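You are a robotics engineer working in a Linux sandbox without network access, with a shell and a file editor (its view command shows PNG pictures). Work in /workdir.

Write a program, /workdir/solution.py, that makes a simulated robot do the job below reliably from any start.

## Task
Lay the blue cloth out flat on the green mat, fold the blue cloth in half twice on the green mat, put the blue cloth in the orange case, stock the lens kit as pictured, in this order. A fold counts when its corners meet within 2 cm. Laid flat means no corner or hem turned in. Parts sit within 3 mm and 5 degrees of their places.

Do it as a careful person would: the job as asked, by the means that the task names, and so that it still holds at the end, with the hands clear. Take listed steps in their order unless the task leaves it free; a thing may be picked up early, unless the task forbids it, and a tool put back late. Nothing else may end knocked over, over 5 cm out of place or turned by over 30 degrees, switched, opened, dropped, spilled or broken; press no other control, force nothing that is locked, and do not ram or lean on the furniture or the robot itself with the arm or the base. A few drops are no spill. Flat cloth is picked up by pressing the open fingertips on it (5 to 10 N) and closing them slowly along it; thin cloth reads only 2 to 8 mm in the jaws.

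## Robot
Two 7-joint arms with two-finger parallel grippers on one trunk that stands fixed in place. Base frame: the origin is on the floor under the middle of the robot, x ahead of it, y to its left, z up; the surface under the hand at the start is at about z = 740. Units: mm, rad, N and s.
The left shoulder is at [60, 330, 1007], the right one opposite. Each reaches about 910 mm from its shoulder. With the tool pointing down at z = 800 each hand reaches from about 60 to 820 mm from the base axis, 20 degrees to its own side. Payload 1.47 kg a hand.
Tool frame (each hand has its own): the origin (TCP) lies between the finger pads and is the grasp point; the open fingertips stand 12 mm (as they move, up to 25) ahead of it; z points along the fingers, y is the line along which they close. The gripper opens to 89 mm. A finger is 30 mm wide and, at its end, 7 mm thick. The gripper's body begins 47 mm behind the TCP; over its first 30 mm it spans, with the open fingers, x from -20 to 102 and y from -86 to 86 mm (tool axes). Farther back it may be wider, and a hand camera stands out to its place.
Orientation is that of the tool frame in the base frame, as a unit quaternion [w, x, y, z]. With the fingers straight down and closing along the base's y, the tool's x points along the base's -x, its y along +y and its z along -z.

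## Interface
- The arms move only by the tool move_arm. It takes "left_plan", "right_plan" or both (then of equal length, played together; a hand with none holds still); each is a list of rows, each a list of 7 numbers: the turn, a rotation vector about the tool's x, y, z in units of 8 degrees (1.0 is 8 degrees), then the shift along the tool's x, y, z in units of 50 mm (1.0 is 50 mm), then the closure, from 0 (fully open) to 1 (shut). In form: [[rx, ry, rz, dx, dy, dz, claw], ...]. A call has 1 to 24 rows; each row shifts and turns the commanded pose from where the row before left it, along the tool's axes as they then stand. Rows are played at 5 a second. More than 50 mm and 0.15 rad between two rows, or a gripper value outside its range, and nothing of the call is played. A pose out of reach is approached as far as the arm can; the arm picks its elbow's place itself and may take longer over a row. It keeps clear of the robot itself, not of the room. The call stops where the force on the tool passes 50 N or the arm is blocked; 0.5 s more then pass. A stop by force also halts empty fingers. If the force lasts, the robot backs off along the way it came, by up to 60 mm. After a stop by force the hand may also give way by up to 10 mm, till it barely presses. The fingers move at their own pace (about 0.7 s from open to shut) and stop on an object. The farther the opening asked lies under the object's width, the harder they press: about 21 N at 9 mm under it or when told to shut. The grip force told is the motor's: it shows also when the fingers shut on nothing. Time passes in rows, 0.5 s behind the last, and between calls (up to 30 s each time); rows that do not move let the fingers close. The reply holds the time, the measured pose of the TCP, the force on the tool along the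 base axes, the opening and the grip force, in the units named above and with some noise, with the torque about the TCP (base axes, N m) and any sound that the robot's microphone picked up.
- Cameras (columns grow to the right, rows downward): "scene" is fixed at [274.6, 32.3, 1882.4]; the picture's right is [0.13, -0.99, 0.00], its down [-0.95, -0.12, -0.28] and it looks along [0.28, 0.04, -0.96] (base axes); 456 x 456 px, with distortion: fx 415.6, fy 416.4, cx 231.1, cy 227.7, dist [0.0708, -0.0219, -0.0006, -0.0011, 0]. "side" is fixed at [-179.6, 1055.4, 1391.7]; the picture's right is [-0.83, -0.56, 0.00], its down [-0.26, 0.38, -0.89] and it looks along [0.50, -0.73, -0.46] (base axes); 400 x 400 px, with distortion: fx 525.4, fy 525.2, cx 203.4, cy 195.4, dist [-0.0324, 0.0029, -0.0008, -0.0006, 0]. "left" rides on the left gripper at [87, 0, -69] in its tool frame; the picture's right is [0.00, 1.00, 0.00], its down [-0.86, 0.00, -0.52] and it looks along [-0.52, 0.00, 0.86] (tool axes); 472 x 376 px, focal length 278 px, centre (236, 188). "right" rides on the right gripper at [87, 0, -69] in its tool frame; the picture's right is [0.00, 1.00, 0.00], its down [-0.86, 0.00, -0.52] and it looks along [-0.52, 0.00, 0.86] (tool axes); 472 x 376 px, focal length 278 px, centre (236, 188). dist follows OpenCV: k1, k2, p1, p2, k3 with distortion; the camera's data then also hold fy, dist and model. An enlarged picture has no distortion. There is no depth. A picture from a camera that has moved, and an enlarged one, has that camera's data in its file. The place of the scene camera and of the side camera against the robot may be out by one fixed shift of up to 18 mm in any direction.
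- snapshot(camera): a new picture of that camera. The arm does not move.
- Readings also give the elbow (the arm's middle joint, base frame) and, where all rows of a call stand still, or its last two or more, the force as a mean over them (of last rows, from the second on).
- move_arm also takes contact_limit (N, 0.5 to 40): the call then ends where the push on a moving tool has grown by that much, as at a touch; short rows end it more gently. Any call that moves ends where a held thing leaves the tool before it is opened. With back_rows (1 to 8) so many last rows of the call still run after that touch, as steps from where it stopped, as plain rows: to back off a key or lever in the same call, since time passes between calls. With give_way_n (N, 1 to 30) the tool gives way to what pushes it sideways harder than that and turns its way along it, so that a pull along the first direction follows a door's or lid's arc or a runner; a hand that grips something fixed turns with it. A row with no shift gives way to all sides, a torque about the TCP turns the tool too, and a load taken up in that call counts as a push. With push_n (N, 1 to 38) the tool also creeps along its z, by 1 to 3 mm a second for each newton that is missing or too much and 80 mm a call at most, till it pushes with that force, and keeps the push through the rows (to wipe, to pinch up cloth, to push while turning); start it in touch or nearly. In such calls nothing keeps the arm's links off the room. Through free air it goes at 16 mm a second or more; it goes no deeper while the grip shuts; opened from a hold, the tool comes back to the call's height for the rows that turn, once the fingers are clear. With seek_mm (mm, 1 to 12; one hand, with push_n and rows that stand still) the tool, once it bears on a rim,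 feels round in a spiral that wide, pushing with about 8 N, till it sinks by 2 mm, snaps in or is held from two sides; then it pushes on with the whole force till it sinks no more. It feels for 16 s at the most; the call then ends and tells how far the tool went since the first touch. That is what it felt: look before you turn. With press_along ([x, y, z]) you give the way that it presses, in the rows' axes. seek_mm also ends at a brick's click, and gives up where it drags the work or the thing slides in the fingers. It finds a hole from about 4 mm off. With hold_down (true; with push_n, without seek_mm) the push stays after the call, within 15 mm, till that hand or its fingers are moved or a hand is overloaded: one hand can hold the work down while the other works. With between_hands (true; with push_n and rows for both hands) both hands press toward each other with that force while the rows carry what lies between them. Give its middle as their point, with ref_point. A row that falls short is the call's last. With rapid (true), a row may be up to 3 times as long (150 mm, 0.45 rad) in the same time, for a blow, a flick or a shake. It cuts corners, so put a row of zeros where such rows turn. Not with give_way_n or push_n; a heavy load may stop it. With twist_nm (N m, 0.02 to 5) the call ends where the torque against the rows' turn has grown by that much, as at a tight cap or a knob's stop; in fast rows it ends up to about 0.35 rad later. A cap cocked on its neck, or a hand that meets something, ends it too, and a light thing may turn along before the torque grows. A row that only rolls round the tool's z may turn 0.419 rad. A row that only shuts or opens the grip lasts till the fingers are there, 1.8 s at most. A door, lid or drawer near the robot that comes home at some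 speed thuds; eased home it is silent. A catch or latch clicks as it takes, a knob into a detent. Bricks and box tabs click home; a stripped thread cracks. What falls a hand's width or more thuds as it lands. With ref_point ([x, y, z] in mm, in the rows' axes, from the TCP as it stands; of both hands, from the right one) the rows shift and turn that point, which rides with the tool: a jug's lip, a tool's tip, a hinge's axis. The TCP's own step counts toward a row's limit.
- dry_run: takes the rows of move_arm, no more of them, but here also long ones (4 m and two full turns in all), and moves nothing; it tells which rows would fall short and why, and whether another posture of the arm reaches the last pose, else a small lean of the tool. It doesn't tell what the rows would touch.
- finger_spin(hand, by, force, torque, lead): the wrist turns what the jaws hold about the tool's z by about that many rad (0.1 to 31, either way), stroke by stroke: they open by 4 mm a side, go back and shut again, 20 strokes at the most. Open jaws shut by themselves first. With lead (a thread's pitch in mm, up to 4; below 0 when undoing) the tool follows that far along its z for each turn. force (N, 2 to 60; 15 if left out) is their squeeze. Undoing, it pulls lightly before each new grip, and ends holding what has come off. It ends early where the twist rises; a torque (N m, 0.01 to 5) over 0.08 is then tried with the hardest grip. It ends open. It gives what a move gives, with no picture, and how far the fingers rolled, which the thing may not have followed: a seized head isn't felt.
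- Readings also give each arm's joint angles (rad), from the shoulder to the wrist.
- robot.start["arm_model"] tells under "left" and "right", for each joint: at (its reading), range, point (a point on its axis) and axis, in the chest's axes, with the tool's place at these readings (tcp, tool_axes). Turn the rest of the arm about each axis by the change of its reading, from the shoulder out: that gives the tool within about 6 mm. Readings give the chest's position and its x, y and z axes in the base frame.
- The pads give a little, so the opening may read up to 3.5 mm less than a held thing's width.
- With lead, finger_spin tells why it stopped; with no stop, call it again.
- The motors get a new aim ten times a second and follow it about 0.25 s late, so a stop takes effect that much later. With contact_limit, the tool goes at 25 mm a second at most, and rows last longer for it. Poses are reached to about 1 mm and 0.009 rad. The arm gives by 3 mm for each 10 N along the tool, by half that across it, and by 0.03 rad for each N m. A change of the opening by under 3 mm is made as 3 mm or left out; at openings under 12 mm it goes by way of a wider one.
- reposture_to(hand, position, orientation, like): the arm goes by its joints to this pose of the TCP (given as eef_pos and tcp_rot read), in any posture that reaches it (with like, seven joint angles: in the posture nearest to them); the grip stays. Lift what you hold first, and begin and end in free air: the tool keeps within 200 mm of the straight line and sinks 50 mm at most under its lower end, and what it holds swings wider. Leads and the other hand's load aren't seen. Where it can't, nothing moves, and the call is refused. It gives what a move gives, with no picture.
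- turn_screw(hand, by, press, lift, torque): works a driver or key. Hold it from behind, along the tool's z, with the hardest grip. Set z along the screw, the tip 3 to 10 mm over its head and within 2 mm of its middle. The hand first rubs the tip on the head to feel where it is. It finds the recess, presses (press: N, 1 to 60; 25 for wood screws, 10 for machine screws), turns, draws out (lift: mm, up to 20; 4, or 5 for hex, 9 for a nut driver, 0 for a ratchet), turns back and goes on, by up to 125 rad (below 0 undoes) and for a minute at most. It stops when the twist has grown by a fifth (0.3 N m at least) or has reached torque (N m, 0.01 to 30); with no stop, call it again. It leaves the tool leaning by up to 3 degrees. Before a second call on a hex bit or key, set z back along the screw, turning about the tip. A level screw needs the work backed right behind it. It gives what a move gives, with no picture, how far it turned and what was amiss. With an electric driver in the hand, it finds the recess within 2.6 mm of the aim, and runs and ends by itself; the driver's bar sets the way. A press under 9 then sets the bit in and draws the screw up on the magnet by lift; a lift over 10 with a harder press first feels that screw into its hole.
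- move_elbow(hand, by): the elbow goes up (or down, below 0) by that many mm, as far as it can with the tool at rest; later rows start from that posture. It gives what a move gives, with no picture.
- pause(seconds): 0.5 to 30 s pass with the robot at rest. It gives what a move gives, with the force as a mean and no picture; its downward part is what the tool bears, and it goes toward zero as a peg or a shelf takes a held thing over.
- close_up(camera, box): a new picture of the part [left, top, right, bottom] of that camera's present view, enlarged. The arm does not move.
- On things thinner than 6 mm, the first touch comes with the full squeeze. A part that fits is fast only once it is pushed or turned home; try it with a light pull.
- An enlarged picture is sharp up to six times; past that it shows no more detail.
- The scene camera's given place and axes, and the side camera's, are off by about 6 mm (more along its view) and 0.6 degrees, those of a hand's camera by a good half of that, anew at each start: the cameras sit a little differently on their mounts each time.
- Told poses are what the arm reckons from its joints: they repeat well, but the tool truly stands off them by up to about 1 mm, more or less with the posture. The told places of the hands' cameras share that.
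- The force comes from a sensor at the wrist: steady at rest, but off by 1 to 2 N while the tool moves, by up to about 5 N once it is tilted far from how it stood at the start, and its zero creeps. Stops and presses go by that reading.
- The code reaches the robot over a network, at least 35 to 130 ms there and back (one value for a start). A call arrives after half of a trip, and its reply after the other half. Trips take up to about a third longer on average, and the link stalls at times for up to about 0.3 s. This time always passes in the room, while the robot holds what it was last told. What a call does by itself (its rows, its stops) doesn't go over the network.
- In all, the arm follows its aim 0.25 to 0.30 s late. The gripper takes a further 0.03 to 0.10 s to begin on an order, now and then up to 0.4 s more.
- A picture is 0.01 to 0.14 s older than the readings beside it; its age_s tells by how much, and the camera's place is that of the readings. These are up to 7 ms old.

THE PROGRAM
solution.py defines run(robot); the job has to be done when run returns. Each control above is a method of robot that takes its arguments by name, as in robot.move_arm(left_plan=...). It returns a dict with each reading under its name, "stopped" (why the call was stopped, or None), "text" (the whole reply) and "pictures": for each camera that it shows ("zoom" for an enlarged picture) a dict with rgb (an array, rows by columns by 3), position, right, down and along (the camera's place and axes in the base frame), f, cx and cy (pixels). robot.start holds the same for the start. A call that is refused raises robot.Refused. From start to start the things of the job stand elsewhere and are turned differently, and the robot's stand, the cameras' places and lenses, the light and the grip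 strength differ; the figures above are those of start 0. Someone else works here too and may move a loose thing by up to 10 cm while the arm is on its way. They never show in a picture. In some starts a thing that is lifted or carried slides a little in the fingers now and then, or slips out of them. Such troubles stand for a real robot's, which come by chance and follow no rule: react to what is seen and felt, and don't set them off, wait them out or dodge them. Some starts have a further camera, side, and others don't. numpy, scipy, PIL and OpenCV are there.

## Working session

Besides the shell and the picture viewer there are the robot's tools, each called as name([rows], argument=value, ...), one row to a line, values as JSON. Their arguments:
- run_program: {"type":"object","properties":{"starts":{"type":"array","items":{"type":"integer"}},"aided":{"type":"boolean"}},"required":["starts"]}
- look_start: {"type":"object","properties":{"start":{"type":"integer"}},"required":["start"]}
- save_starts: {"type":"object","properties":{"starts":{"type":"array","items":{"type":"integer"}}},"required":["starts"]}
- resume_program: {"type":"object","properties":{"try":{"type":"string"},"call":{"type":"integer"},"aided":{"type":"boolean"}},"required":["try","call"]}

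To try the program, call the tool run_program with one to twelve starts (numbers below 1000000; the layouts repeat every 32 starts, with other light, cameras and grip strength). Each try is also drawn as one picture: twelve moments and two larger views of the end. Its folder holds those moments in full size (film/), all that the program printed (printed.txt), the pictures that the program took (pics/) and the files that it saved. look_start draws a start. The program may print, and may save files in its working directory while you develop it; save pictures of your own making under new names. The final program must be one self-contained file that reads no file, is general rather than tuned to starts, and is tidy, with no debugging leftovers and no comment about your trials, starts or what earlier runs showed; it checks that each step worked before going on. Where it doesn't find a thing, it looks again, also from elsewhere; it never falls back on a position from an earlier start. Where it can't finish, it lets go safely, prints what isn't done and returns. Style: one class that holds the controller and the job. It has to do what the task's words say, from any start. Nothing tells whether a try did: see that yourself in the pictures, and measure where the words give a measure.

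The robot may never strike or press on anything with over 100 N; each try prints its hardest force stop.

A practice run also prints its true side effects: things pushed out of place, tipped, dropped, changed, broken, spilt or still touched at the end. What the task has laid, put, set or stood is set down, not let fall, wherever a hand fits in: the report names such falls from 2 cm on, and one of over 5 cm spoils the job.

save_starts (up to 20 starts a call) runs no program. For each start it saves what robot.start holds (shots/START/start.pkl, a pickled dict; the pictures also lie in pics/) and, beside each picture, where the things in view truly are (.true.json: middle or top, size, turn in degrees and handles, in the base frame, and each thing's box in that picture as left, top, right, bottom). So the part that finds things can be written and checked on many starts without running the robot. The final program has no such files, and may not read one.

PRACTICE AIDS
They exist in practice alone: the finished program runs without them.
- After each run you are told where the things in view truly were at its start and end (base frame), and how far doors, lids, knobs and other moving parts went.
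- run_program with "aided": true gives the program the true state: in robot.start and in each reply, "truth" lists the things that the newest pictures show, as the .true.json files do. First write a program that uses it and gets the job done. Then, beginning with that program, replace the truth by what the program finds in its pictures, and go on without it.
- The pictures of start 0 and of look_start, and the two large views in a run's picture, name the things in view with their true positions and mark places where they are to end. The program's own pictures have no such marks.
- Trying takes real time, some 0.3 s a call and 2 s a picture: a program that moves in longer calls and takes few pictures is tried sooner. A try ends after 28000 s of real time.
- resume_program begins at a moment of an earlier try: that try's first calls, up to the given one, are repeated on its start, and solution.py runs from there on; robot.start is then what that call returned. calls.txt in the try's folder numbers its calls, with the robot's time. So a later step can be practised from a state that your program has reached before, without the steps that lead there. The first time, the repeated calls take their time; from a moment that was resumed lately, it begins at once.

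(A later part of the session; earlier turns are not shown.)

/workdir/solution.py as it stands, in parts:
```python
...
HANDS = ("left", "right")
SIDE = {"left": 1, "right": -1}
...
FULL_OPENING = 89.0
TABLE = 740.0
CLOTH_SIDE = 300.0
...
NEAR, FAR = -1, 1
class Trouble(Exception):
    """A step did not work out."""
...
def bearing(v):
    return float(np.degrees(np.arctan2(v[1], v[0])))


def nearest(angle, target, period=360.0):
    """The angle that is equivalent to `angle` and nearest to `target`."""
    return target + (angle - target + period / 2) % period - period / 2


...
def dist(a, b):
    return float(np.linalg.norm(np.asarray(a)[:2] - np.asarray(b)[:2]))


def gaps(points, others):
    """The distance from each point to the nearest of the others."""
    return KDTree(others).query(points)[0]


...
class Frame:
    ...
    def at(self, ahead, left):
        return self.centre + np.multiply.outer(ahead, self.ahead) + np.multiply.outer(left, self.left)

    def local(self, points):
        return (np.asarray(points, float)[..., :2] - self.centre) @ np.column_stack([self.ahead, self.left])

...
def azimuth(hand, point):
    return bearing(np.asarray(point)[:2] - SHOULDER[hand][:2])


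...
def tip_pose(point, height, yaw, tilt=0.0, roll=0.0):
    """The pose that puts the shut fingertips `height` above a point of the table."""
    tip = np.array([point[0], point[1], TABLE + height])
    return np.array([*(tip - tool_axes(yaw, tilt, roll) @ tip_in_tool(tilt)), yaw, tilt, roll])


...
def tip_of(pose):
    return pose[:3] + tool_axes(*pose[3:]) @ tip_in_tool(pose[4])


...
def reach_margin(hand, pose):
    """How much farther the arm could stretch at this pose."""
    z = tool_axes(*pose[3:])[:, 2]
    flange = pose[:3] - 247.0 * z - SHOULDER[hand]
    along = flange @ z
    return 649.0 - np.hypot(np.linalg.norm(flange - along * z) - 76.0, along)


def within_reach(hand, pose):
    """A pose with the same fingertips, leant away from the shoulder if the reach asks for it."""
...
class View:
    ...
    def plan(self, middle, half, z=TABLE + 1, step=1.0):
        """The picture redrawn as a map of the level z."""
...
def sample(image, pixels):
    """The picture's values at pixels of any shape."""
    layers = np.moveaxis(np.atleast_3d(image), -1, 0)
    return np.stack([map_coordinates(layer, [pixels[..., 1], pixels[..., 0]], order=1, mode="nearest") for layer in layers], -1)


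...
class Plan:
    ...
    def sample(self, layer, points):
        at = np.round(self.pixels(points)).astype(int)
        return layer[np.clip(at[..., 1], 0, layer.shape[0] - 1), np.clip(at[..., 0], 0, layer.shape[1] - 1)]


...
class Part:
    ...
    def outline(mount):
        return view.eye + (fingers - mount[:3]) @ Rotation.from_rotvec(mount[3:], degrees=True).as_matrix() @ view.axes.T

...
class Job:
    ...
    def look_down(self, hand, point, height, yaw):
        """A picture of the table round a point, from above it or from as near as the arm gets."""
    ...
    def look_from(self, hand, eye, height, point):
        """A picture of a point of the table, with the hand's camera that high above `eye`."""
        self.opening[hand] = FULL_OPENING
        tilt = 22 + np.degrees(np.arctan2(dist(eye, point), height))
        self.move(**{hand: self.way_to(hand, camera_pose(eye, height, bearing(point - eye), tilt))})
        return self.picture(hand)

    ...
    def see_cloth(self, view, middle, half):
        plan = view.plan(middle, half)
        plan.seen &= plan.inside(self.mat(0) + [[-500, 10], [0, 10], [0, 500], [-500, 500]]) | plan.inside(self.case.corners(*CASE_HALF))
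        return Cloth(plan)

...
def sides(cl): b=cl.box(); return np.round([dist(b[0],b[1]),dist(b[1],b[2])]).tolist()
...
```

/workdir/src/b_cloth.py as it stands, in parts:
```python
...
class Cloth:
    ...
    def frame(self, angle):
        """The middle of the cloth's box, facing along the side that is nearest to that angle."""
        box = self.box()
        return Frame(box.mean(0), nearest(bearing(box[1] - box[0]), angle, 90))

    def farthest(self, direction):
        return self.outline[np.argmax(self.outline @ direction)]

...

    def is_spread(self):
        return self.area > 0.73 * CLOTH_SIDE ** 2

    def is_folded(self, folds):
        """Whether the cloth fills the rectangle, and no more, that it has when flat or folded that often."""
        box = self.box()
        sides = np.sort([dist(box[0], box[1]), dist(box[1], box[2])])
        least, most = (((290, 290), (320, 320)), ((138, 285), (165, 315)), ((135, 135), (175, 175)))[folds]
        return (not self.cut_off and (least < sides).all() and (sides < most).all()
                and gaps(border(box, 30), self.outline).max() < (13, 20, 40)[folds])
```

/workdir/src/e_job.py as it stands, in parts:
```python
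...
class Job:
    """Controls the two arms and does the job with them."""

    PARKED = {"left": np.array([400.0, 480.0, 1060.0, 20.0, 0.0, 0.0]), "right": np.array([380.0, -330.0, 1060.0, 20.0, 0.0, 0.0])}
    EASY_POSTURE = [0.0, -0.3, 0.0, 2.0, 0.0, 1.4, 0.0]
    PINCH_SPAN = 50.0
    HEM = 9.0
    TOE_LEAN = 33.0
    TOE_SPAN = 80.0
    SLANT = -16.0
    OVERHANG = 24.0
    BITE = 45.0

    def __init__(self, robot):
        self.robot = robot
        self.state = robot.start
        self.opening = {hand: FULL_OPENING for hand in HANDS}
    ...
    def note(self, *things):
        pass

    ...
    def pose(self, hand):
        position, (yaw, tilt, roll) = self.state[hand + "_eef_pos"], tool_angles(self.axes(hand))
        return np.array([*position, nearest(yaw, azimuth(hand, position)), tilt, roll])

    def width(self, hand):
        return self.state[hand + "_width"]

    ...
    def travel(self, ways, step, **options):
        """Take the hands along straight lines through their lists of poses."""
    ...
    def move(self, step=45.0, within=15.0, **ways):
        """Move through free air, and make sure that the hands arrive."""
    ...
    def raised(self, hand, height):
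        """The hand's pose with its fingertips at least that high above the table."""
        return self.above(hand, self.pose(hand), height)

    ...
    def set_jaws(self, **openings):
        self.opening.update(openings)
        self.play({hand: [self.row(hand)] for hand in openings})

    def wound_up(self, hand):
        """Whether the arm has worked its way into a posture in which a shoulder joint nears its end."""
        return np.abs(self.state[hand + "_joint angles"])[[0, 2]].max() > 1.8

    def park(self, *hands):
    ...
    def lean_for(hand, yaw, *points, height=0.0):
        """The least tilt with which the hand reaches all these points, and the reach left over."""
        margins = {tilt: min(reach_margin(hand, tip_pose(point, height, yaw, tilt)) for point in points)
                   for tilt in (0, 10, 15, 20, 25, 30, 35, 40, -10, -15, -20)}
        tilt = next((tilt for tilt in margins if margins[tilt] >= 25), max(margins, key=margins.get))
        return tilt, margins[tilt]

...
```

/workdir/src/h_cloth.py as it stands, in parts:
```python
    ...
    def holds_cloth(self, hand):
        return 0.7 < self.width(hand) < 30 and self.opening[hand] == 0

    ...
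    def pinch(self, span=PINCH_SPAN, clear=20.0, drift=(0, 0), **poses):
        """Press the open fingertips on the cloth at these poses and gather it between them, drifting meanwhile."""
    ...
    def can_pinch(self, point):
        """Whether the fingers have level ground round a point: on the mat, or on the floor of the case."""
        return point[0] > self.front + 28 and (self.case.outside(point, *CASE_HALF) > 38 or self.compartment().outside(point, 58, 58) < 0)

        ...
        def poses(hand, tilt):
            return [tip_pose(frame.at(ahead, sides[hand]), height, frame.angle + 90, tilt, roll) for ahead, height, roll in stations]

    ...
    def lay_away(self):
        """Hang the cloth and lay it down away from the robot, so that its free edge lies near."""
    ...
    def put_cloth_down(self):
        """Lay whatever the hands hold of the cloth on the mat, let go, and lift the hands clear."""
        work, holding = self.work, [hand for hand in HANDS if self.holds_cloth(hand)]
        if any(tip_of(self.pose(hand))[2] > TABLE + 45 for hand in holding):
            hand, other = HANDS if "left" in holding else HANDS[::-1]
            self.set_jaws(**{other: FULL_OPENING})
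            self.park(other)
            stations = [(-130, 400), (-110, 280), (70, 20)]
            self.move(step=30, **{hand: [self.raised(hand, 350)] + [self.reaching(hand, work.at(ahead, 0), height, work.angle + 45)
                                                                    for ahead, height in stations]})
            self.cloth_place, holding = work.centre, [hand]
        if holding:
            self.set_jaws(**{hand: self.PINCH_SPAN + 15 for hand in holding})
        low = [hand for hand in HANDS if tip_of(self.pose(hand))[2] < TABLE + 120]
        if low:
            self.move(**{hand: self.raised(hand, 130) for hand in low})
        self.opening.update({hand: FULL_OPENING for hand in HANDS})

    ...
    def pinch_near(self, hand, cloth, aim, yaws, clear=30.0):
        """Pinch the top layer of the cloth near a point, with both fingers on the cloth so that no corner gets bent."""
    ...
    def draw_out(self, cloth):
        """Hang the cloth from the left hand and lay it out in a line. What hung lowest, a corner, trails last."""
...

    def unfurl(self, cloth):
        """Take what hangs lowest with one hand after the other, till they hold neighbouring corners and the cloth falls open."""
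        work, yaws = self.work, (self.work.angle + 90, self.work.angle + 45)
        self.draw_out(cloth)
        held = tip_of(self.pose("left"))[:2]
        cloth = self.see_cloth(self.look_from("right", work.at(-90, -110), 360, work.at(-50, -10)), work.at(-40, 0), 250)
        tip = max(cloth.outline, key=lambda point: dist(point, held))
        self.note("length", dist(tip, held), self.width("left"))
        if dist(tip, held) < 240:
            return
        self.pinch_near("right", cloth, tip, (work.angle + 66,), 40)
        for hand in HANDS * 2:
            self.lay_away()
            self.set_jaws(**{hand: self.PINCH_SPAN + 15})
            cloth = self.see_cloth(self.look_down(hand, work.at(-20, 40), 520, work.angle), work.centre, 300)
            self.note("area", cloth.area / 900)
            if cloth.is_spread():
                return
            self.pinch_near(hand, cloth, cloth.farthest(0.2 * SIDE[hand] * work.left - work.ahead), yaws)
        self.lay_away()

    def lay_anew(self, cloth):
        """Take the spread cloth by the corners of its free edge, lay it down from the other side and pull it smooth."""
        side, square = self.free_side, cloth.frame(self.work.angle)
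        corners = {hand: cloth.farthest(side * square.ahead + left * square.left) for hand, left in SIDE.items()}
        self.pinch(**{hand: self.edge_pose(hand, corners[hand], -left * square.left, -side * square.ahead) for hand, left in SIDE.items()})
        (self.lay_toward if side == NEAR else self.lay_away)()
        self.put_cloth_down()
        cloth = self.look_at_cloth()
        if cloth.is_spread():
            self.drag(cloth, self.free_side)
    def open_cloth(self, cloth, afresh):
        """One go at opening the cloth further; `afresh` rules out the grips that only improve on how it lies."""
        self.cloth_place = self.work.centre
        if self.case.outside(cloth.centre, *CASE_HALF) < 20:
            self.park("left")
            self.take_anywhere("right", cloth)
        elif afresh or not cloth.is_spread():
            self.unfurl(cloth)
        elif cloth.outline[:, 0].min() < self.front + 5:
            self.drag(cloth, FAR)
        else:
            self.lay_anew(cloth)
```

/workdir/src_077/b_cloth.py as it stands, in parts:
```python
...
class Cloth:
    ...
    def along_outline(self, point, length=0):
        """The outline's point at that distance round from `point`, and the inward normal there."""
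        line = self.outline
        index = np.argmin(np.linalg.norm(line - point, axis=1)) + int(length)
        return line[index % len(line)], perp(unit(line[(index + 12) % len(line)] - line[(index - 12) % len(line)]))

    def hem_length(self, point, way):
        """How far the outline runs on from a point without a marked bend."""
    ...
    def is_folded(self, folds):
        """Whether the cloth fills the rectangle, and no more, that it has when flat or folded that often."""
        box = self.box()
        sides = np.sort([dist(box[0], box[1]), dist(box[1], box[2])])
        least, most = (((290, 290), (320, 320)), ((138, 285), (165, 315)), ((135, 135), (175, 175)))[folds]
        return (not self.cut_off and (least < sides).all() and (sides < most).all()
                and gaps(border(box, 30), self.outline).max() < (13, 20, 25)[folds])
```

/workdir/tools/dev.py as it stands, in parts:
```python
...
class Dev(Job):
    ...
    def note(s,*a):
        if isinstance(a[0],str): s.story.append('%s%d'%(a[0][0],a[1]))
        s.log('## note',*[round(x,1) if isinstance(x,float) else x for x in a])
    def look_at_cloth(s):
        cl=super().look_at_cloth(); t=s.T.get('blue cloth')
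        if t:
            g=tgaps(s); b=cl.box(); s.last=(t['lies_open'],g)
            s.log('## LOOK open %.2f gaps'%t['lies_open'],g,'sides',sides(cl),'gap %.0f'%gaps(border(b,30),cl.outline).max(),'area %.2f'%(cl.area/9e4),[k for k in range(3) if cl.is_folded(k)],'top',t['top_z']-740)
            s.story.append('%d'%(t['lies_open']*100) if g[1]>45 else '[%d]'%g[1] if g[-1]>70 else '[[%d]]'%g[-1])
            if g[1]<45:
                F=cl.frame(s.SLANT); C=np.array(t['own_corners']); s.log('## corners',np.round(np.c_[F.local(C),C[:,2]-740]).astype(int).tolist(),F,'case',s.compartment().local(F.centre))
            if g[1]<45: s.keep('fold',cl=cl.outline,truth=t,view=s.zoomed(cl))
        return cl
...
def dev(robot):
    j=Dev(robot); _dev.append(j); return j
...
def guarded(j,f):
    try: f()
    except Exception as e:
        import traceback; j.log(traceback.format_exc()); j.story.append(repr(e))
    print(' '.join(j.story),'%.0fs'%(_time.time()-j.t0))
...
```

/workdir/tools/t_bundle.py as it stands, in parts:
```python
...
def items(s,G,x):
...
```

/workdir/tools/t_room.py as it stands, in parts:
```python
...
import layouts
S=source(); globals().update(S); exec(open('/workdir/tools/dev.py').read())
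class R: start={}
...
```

run_program(starts=[0,1,27,31], aided=true)

```text
start 0: the program ran to its end; ended at 134 s after 66 calls; force stops 0; side effects: none; picture: runs/082_start0/film.png
truly, at the start (base frame, mm): blue cloth middle [642.0, 220.0, 762.0], its own corners [[654.0, 307.0, 742.0], [592.0, 231.0, 741.0], [580.0, 141.0, 741.0], [684.0, 220.0, 741.0]], 19% lying open; green mat top [675.0, 55.0, 740.0], turned 90.0 degrees; orange case top [632.0, -132.0, 744.0], turned 87.0 degrees; lens kit case middle [629.0, -170.0, 754.0], turned -93.0 degrees; lens fluid bottle middle [407.0, -216.0, 778.0], turned -12.0 degrees; swab tube middle [437.0, -364.0, 781.0], turned 64.0 degrees; tissue pot middle [460.0, -151.0, 763.0], turned -72.0 degrees; pen torch middle [444.0, -263.0, 772.0], turned -169.0 degrees; pocket microscope middle [520.0, -369.0, 764.0], turned -96.0 degrees; leaflet middle [883.0, -145.0, 873.0], turned -87.0 degrees; guide frame middle [585.0, -670.0, 745.0], turned -94.0 degrees
truly, at the end (base frame, mm): blue cloth middle [564.0, 289.0, 752.0], its own corners [[667.0, 387.0, 741.0], [581.0, 258.0, 758.0], [544.0, 130.0, 744.0], [462.0, 210.0, 756.0]], 34% lying open; green mat top [675.0, 55.0, 740.0], turned 90.0 degrees; orange case top [632.0, -132.0, 744.0], turned 87.0 degrees; lens kit case middle [629.0, -170.0, 754.0], turned -93.0 degrees; lens fluid bottle middle [407.0, -216.0, 778.0], turned -12.0 degrees; swab tube middle [437.0, -364.0, 781.0], turned 64.0 degrees; tissue pot middle [460.0, -151.0, 763.0], turned -72.0 degrees; pen torch middle [444.0, -263.0, 772.0], turned -169.0 degrees; pocket microscope middle [520.0, -369.0, 764.0], turned -96.0 degrees; burnt lens middle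 [735.0, 690.0, 755.0], turned 90.0 degrees; lens coaster middle [735.0, 690.0, 743.0], turned -90.0 degrees
e e 19 w4.0 [177, 186, 186] 24 w3.7 [132, 142, 142] [31] w2.5 [333, 338, 338] 400s

start 1: the program ran to its end; ended at 151 s after 66 calls; force stops 0; side effects: none; picture: runs/082_start1/film.png
truly, at the start (base frame, mm): blue cloth middle [667.0, 159.0, 758.0], its own corners [[616.0, 245.0, 743.0], [616.0, 148.0, 741.0], [625.0, 71.0, 741.0], [737.0, 159.0, 741.0]], 23% lying open; green mat top [725.0, 55.0, 740.0], turned 90.0 degrees; orange case top [689.0, -176.0, 744.0], turned 11.0 degrees; lens kit case middle [652.0, -183.0, 754.0], turned -169.0 degrees; lens fluid bottle middle [456.0, -77.0, 778.0], turned 133.0 degrees; swab tube middle [435.0, -222.0, 781.0], turned -139.0 degrees; tissue pot middle [466.0, -377.0, 763.0], turned -12.0 degrees; pen torch middle [570.0, -372.0, 772.0], turned -39.0 degrees; pocket microscope middle [450.0, -284.0, 764.0], turned 52.0 degrees
truly, at the end (base frame, mm): blue cloth middle [595.0, 303.0, 750.0], its own corners [[565.0, 136.0, 741.0], [617.0, 242.0, 750.0], [645.0, 394.0, 763.0], [522.0, 217.0, 741.0]], 34% lying open; green mat top [725.0, 55.0, 740.0], turned 90.0 degrees; orange case top [689.0, -176.0, 744.0], turned 11.0 degrees; lens kit case middle [652.0, -183.0, 754.0], turned -169.0 degrees; lens fluid bottle middle [456.0, -77.0, 778.0], turned 133.0 degrees; swab tube middle [435.0, -222.0, 781.0], turned -139.0 degrees; tissue pot middle [466.0, -377.0, 763.0], turned -12.0 degrees; pen torch middle [570.0, -372.0, 772.0], turned -39.0 degrees; pocket microscope middle [450.0, -284.0, 764.0], turned 52.0 degrees; burnt lens middle [785.0, 690.0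, 755.0], turned 90.0 degrees; lens coaster middle [785.0, 690.0, 743.0], turned -90.0 degrees
e e 23 w3.9 [155, 156, 156] 20 w2.1 [298, 312, 311] 34 w2.3 [263, 269, 271] 443s

start 27: the program ran to its end; ended at 132 s after 66 calls; force stops 0; side effects: none; picture: runs/082_start27/film.png
truly, at the start (base frame, mm): blue cloth middle [551.0, 151.0, 758.0], its own corners [[564.0, 241.0, 747.0], [516.0, 172.0, 741.0], [492.0, 75.0, 741.0], [607.0, 137.0, 742.0]], 19% lying open; green mat top [625.0, 5.0, 740.0], turned 90.0 degrees; orange case top [577.0, -137.0, 744.0], turned 88.0 degrees; lens kit case middle [576.0, -176.0, 754.0], turned -92.0 degrees; lens fluid bottle middle [361.0, -43.0, 778.0], turned 4.0 degrees; swab tube middle [361.0, -321.0, 781.0], turned 7.0 degrees; tissue pot middle [328.0, -178.0, 763.0], turned 110.0 degrees; pen torch middle [397.0, -402.0, 772.0], turned -165.0 degrees; pocket microscope middle [352.0, -246.0, 764.0], turned -90.0 degrees
truly, at the end (base frame, mm): blue cloth middle [532.0, 328.0, 753.0], its own corners [[510.0, 253.0, 741.0], [505.0, 251.0, 741.0], [560.0, 468.0, 741.0], [587.0, 416.0, 781.0]], 32% lying open; green mat top [625.0, 5.0, 740.0], turned 90.0 degrees; orange case top [577.0, -137.0, 744.0], turned 88.0 degrees; lens kit case middle [576.0, -176.0, 754.0], turned -92.0 degrees; lens fluid bottle middle [361.0, -43.0, 778.0], turned 4.0 degrees; swab tube middle [361.0, -321.0, 781.0], turned 7.0 degrees; tissue pot middle [328.0, -178.0, 763.0], turned 110.0 degrees; pen torch middle [397.0, -402.0, 772.0], turned -165.0 degrees; pocket microscope middle [352.0, -246.0, 764.0], turned -90.0 degrees
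e e 19 w6.1 [145, 153, 154] 21 w2.1 [270, 272, 271] 28 w2.3 [264, 266, 265] 373s

start 31: the program ran to its end; ended at 141 s after 66 calls; force stops 0; side effects: none; picture: runs/082_start31/film.png
truly, at the start (base frame, mm): blue cloth middle [684.0, 369.0, 757.0], its own corners [[659.0, 464.0, 741.0], [616.0, 379.0, 741.0], [622.0, 276.0, 741.0], [772.0, 348.0, 741.0]], 30% lying open; green mat top [675.0, 155.0, 740.0], turned 90.0 degrees; orange case top [643.0, -14.0, 744.0], turned 85.0 degrees; lens kit case middle [639.0, -52.0, 754.0], turned -95.0 degrees; lens fluid bottle middle [468.0, -31.0, 778.0], turned -93.0 degrees; swab tube middle [431.0, -144.0, 781.0], turned 143.0 degrees; tissue pot middle [460.0, 159.0, 763.0], turned 14.0 degrees; pen torch middle [545.0, -286.0, 772.0], turned -119.0 degrees; pocket microscope middle [591.0, -293.0, 764.0], turned -14.0 degrees
truly, at the end (base frame, mm): blue cloth middle [601.0, 480.0, 757.0], its own corners [[564.0, 377.0, 772.0], [655.0, 469.0, 756.0], [605.0, 472.0, 751.0], [533.0, 421.0, 745.0]], 21% lying open; green mat top [675.0, 155.0, 740.0], turned 90.0 degrees; orange case top [643.0, -14.0, 744.0], turned 85.0 degrees; lens kit case middle [639.0, -52.0, 754.0], turned -95.0 degrees; lens fluid bottle middle [468.0, -31.0, 778.0], turned -93.0 degrees; swab tube middle [431.0, -144.0, 781.0], turned 143.0 degrees; tissue pot middle [460.0, 159.0, 763.0], turned 14.0 degrees; pen torch middle [545.0, -286.0, 772.0], turned -119.0 degrees; pocket microscope middle [591.0, -293.0, 764.0], turned -14.0 degrees; guide frame middle [585.0, -570.0, 745.0], turned -94.0 degrees
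e e 30 w3.6 [118, 166, 163] 20 w2.7 [213, 218, 219] 30 w4.0 [232, 234, 233] 421s
```

```bash
cd /workdir; grep -B5 -A3 "TELL" runs/081_start0/log.txt | cut -c1-300 | grep -v snapshot; grep -n "def tilt_through" -A6 src_077/*.py; grep -B3 TELL runs/081_start8/log.txt | cut -c1-250
```

```text
## note span 205.0 1.9 1.6
109 t266 shake<lay_away<unfurl L[316, 283, 300, 90, 0, 0] F[0, -1, 0] w1.9 q[0.3, -0.8, -0.1, -0.1, 1.8] R[315, 75, 300, 90, 20, 0] F[0, 2, 0] w1.6 q[0.7, -0.2, 0.2, 0.3, -0.8] 
110 t271 move<carry<lay_away L[685, 279, 11, 90, 0, 0] F[0, 0, 0] w1.9 q[0.2, 0.8, -0.2, 0.2, 1.6] R[685, 74, 9, 90, 20, 0] F[-1, 1, 0] w1.9 q[0.4, 1.1, 0.1, 0.2, -1.2] 
111 t272 set_jaws<unfurl<open_cloth R[685, 73, 9, 90, 20, 0] F[0, 0, 0] w64.8 q[0.4, 1.1, 0.1, 0.2, -1.2] 
112 t276 move<look_down<unfurl R[500, 153, 330, 22, 26, 1] F[-3, 1, 1] w88.7 q[1.1, 0.3, -0.2, -0.1, 0.5] stopped in row 15 (left hand): the arm was blocked (arm near the other arm); the commanded pose is n right hand out of reach, approached as far as the arm can: row 15 (row 15: the arm would meet
## TELL Handling the cloth: stopped in row 15 (left hand): the arm was blocked (arm near the other arm); the commanded pose is now the measured one.
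113 t277 set_jaws<put_cloth_down<pack_cloth L[685, 279, 11, 90, 0, 0] F[0, 1, 0] w64.8 q[0.2, 0.8, -0.2, 0.2, 1.6] 
114 t278 move<put_cloth_down<pack_cloth L[684, 280, 129, 90, 0, 0] F[0, 1, 0] w64.8 q[0.2, 0.6, -0.2, 0.1, 1.6] 
115 t282 move<park<look_at_cloth R[380, -330, 295, 20, 0, 0] F[0, 0, 0] w88.7 q[0.8, -0.7, -0.5, -0.3, -0.0] 
--
143 t352 move<draw_out<unfurl L[621, 431, 27, 60, 0, 0] F[0, 0, 0] w3.1 q[0.1, 0.6, -0.3, 0.2, 0.7] 
144 t355 move<look_from<unfurl R[463, 69, 224, 68, 38, 0] F[0, -1, 0] w88.7 q[1.7, -0.0, -1.0, 0.7, -1.0] 
## note length 246.2 3.1
147 t360 move<touch_down<pinch R[495, 288, 140, 66, 22, 0] F[0, 0, 0] w49.9 q[1.4, 1.0, -0.8, 0.9, -0.6]  right hand out of reach, approached as far as the arm can: row 7 (row 7: the arm would meet the other arm; short by 22.0 mm and 0.035 rad)
## TELL Handling the cloth: the right hand did not get to [499. 310. 808.].
148 t361 set_jaws<put_cloth_down<pack_cloth L[621, 432, 27, 60, 0, 0] F[0, 1, 0] w64.8 q[0.1, 0.6, -0.3, 0.2, 0.7] 
149 t362 move<put_cloth_down<pack_cloth L[620, 432, 130, 60, 0, 0] F[-1, 1, 0] w64.8 q[0.1, 0.4, -0.4, 0.2, 0.8] 
150 t367 move<park<look_at_cloth R[378, -330, 295, 20, 0, 0] F[0, 0, 0] w88.7 q[2.4, 0.7, -2.6, 0.3, -0.7] 
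--
## note span 219.9 7.8 2.5
184 t464 shake<lay_away<unfurl L[316, 299, 301, 90, 0, 0] F[0, 0, 0] w7.8 q[0.4, -0.8, -0.2, -0.1, 1.9] R[316, 75, 299, 90, 20, 0] F[0, 1, 0] w2.5 q[0.5, -0.2, 0.4, 0.3, -0.8] 
185 t470 move<carry<lay_away L[685, 297, 10, 90, 0, 0] F[-1, 0, 0] w7.8 q[0.3, 0.8, -0.3, 0.2, 1.5] R[685, 74, 10, 90, 20, 0] F[0, 0, 0] w2.8 q[0.4, 1.1, 0.2, 0.2, -1.2] 
186 t471 set_jaws<unfurl<open_cloth R[685, 74, 10, 90, 20, 0] F[0, 0, 0] w64.8 q[0.4, 1.1, 0.2, 0.2, -1.2] 
187 t474 move<look_down<unfurl R[496, 153, 333, 20, 26, 0] F[0, -1, 0] w88.7 q[1.0, 0.3, -0.1, -0.2, 0.6]  right hand out of reach, approached as far as the arm can: row 14 (row 14: the arm would meet the other arm; short by 25.0 mm and 0.105 rad)
## TELL Handling the cloth: the right hand did not get to [ 443.  175. 1158.].
188 t476 set_jaws<put_cloth_down<pack_cloth L[685, 297, 10, 90, 0, 0] F[0, 1, 0] w64.5 q[0.3, 0.8, -0.3, 0.2, 1.5] 
189 t476 move<put_cloth_down<pack_cloth L[685, 297, 12, 90, 0, 0] F[0, 1, 1] w64.5 q[0.3, 0.8, -0.3, 0.2, 1.5] stopped in row 1 (left hand): the arm was blocked (arm near the other arm); the commanded pose is no
Traceback (most recent call last):
src_077/h_cloth.py:71:    def tilt_through(hand, frame, side, stations, tilt):
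src_077/h_cloth.py-72-        """The least tilt, from this one on, with which a hand reaches stations (ahead, height, roll) of a place."""
src_077/h_cloth.py-73-        while tilt < 40 and min(reach_margin(hand, tip_pose(frame.at(ahead, side), height, frame.angle + 90, tilt, roll))
src_077/h_cloth.py-74-                                for ahead, height, roll in stations) < 20:
src_077/h_cloth.py-75-            tilt += 2
src_077/h_cloth.py-76-        return tilt
src_077/h_cloth.py-77-
117 t261 move<pinch<pinch_near L[597, 148, 20, 90, 0, 0] F[5, -2, -2] w2.8 q[0.4, 0.6, -0.0, 0.0, 1.9] 
## lay_away
118 t264 move<carry<hang L[488, 254, 261, 90, 0, 0] F[0, 0, -1] w0.0 q[0.3, -0.1, -0.1, -0.0, 1.8] R[501, 81, 258, 90, 20, 0] F[0, 0, 0] w2.4 q[0.5, 0.3, 0.2, 0.2, -1.0] stopped in row 11 (left hand): the held thing left the tool; the commanded pose 
## TELL Handling the cloth: stopped in row 11 (left hand): the held thing left the tool; the commanded pose is now the measured one.
--
228 t568 feel<touch_down<pinch L[571, 212, 1, 90, 0, 0] F[1, 0, 1] w50.0 q[0.5, 0.5, -0.2, 0.2, 1.7] stopped in row 5 (left hand): the force on the tool changed by as much as was asked; the commanded p
229 t572 pinch<pinch_near<unfurl L[574, 212, 1, 90, 0, 0] F[1, 0, 8] w0.0 q[0.4, 0.5, -0.2, 0.2, 1.7] 
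230 t573 move<pinch<pinch_near L[571, 212, 19, 90, 0, 0] F[0, 0, 0] w0.0 q[0.5, 0.5, -0.3, 0.2, 1.7] 
## TELL Handling the cloth: the left hand does not hold the cloth.
```

```bash
cd /workdir && python3 - <<'P'
import re
old=open('src_077/b_cloth.py').read(); new=open('src/b_cloth.py').read()
# restore corner finding
b=old
b=re.sub(r'    def hem_length.*?(?=    def box)', '''    def point_near(self, aim, depth):
        """The points near a point of the outline, in the order in which they come up to that depth inside the cloth."""
        depths = cv2.distanceTransform(self.mask, cv2.DIST_L2, 5) * self.plan.step
        points = self.plan.points(self.mask)[::7]
        points = points[np.linalg.norm(points - aim, axis=1) < 55]
        return points[np.argsort(np.linalg.norm(points - aim, axis=1) - 4 * np.minimum(self.plan.sample(depths, points), depth))]

''', b, flags=re.S).replace('def point_near','def points_near')
b=b.replace('(13, 20, 25)[folds]','(13, 20, 40)[folds]')
b=b.replace('''    def is_spread(self):
        return self.area > 0.73 * CLOTH_SIDE ** 2
''','''    def side_corners(self, square, side):
        """For each hand, the corner at its end of the near or the far side."""
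        return {hand: self.farthest(side * square.ahead + left * square.left) for hand, left in SIDE.items()}

    def is_spread(self):
        return self.area > 0.73 * CLOTH_SIDE ** 2

    def offers_hem(self, angle, side):
        """Whether most of the cloth is open, with a whole straight hem along its near or far side."""
        ends = self.side_corners(self.frame(angle), side).values()
        return self.area > 0.57 * CLOTH_SIDE ** 2 and dist(*ends) > 265 and gaps(np.linspace(*ends), self.outline).max() < 18
''')
open('src/b_cloth.py','w').write(b)

h=open('src/h_cloth.py').read()
h=re.sub(r'        ways = \{\}\n        for hand in sides:\n            least.*?        self.move\(step=step, \*\*ways\)', '''        close = sides["left"] - sides["right"] < 240
        tilts = {"left": -8 if close else 0,
                 "right": max(np.arange(np.clip(self.pose("right")[4], 22 if close else 0, 40), 41, 2),
                              key=lambda tilt: min(20, *(reach_margin("right", pose) for pose in poses("right", tilt))))}
        self.move(step=step, **{hand: [within_reach(hand, pose) for pose in poses(hand, tilts[hand])] for hand in HANDS})''', h, flags=re.S)
h=re.sub(r'    def pinch_near.*?(?=    def draw_out)', '''    def pinch_near(self, hand, cloth, aim, depth, yaw, least_tilt=0):
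        """Pinch the cloth near a point of its outline. With both fingers well inside, only the top layer comes up."""
        for point in cloth.points_near(aim, depth):
            tilt, margin = self.lean_for(hand, yaw, point) if self.can_pinch(point) else (0, 0)
            if margin > 10:
                return self.pinch(self.CORNER_SPAN, 35, **{hand: tip_pose(point, 0, yaw, max(tilt, least_tilt, key=abs))})
        raise Trouble("the cloth is out of reach")

    def take_anywhere(self, hand, cloth):
        """Lift the cloth, by its likeliest corner if the hand can get at that."""
        grips = [(corner.doubt, corner.point + np.clip(corner.clean - 18, 32, 44) * corner.inward, corner.inward)
                 for corner in cloth.corners]
        grips += [(20 + depth / 10, point + depth * inward, inward)
                  for depth in (30, 60) for point, inward in map(cloth.along_outline, cloth.outline[::45])]
        for doubt, point, inward in sorted(grips, key=lambda grip: grip[0] + self.chance.uniform(0, 1)):
            yaw = nearest(bearing(inward) + 90, azimuth(hand, point) + 30 * SIDE[hand], 180)
            tilt, margin = self.lean_for(hand, yaw, point)
            if margin > 10 and self.can_pinch(point):
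                self.note("doubt", doubt)
                self.pinch(self.CORNER_SPAN, 60, **{hand: tip_pose(point, 0, yaw, tilt)})
                return self.move(step=35, **{hand: self.raised(hand, 110)})
        raise Trouble("the cloth is out of reach")

''', h, flags=re.S)
h=re.sub(r'    def unfurl.*?(?=        self.pinch\(\*\*\{hand: self.edge_pose)', '''    def unfurl(self, cloth):
        """Take what hangs lowest with one hand after the other, till they hold neighbouring corners and the cloth falls open."""
        work = self.work
        self.draw_out(cloth)
        held = tip_of(self.pose("left"))[:2]
        cloth = self.see_cloth(self.look_from("right", work.at(-90, -110), 360, work.at(-50, -10)), work.at(-40, 0), 250)
        tip = max(cloth.outline, key=lambda point: dist(point, held))
        self.note("length", dist(tip, held), self.width("left"))
        if dist(tip, held) < 265:
            self.cloth_place = (tip + held) / 2
            return
        self.pinch_near("right", cloth, tip, 29, work.angle + 66, 25)
        for regrips_left in (3, 2, 1, 0):
            self.lay_away()
            if not regrips_left or self.width("right") > self.TWO_LAYERS:
                return
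            self.set_jaws(left=self.PINCH_SPAN + 15)
            cloth = self.see_cloth(self.look_down("left", work.at(-20, 40), 520, work.angle), work.centre, 300)
            self.note("area", cloth.area / 900)
            if cloth.is_spread() or cloth.offers_hem(work.angle, NEAR):
                return
            held = tip_of(self.pose("right"))
            lowest = min(cloth.outline, key=lambda point: work.local(point) @ [1, 0.15] + 3 * max(240 - dist(point, held), 0))
            self.pinch_near("left", cloth, cloth.along_outline(lowest, -50)[0], 38, work.angle + 90)

    def lay_anew(self, cloth):
        """Take the cloth by the corners of its free edge, lay it down from the other side and pull it smooth."""
        side, square = self.free_side, cloth.frame(self.work.angle)
        corners = cloth.side_corners(square, side)
''', h, flags=re.S)
h=h.replace('''        elif afresh or not cloth.is_spread():''','''        elif afresh or not (cloth.is_spread() or cloth.offers_hem(self.work.angle, self.free_side)):''')
h=h.replace('''        work, holding = self.work, [hand for hand in HANDS if self.holds_cloth(hand)]
''','''        work, holding = self.work, [hand for hand in HANDS if self.holds_cloth(hand)]
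        crowded = self.state.get("stopped") or "other arm" in self.state.get("text", "")
''').replace('''            self.set_jaws(**{other: FULL_OPENING})
            self.park(other)''','''            self.set_jaws(**{other: FULL_OPENING})
            self.step_aside(other)
            self.park(other)''').replace('''        low = [hand for hand in HANDS if tip_of(self.pose(hand))[2] < TABLE + 120]
''','''        if crowded:
            self.step_aside("right")
        low = [hand for hand in HANDS if tip_of(self.pose(hand))[2] < TABLE + 120]
''')
open('src/h_cloth.py','w').write(h)
e=open('src/e_job.py').read()
e=e.replace("    PINCH_SPAN = 50.0\n","    PINCH_SPAN = 50.0\n    CORNER_SPAN = 40.0\n    TWO_LAYERS = 3.4\n")
e=e.replace('''    def wound_up(self''','''    def step_aside(self, hand):
        """Take a hand up and a little to its own side, as far as it gets."""
        self.travel({hand: [self.pose(hand) + [0, 40 * SIDE[hand], 40, 0, 0, 0]]}, 20)

    def wound_up(self''')
open('src/e_job.py','w').write(e)
P
cat > exp.py <<'E'
def run(robot):
    j=dev(robot); j.goes=9; j.stock=lambda:None
    def f():
        j.run(); j.story.append('t%d'%j.state['time'])
    j.limit=620
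    guarded(j,f)
E
python3 - <<'P'
d=open('/workdir/tools/dev.py').read()
d=d.replace("        cl=super().look_at_cloth(); t=","        if s.state['time']>getattr(s,'limit',1e9): raise TimeoutError\n        cl=super().look_at_cloth(); t=")
d=d.replace("        if isinstance(a[0],str): s.story.append('%s%d'%(a[0][0],a[1]))","        if isinstance(a[0],str): s.story.append('%s%d'%(a[0][0],a[1])+''.join('/%.0f'%x for x in a[2:]))")
open('/workdir/tools/dev.py','w').write(d)
P
tools/mk.sh; sed -n '/def put_cloth_down/,/laying flat/p' src/h_cloth.py; python3 -m pyflakes solution.py 2>/dev/null | head
```

```text
    def put_cloth_down(self):
        """Lay whatever the hands hold of the cloth on the mat, let go, and lift the hands clear."""
        work, holding = self.work, [hand for hand in HANDS if self.holds_cloth(hand)]
        crowded = self.state.get("stopped") or "other arm" in self.state.get("text", "")
        if any(tip_of(self.pose(hand))[2] > TABLE + 45 for hand in holding):
            hand, other = HANDS if "left" in holding else HANDS[::-1]
            self.set_jaws(**{other: FULL_OPENING})
            self.step_aside(other)
            self.park(other)
            stations = [(-130, 400), (-110, 280), (70, 20)]
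            self.move(step=30, **{hand: [self.raised(hand, 350)] + [self.reaching(hand, work.at(ahead, 0), height, work.angle + 45)
                                                                    for ahead, height in stations]})
            self.cloth_place, holding = work.centre, [hand]
        if holding:
            self.set_jaws(**{hand: self.PINCH_SPAN + 15 for hand in holding})
        if crowded:
            self.step_aside("right")
        low = [hand for hand in HANDS if tip_of(self.pose(hand))[2] < TABLE + 120]
        if low:
            self.move(**{hand: self.raised(hand, 130) for hand in low})
        self.opening.update({hand: FULL_OPENING for hand in HANDS})

    # ------------------------------------------------------------------------------ laying flat
```

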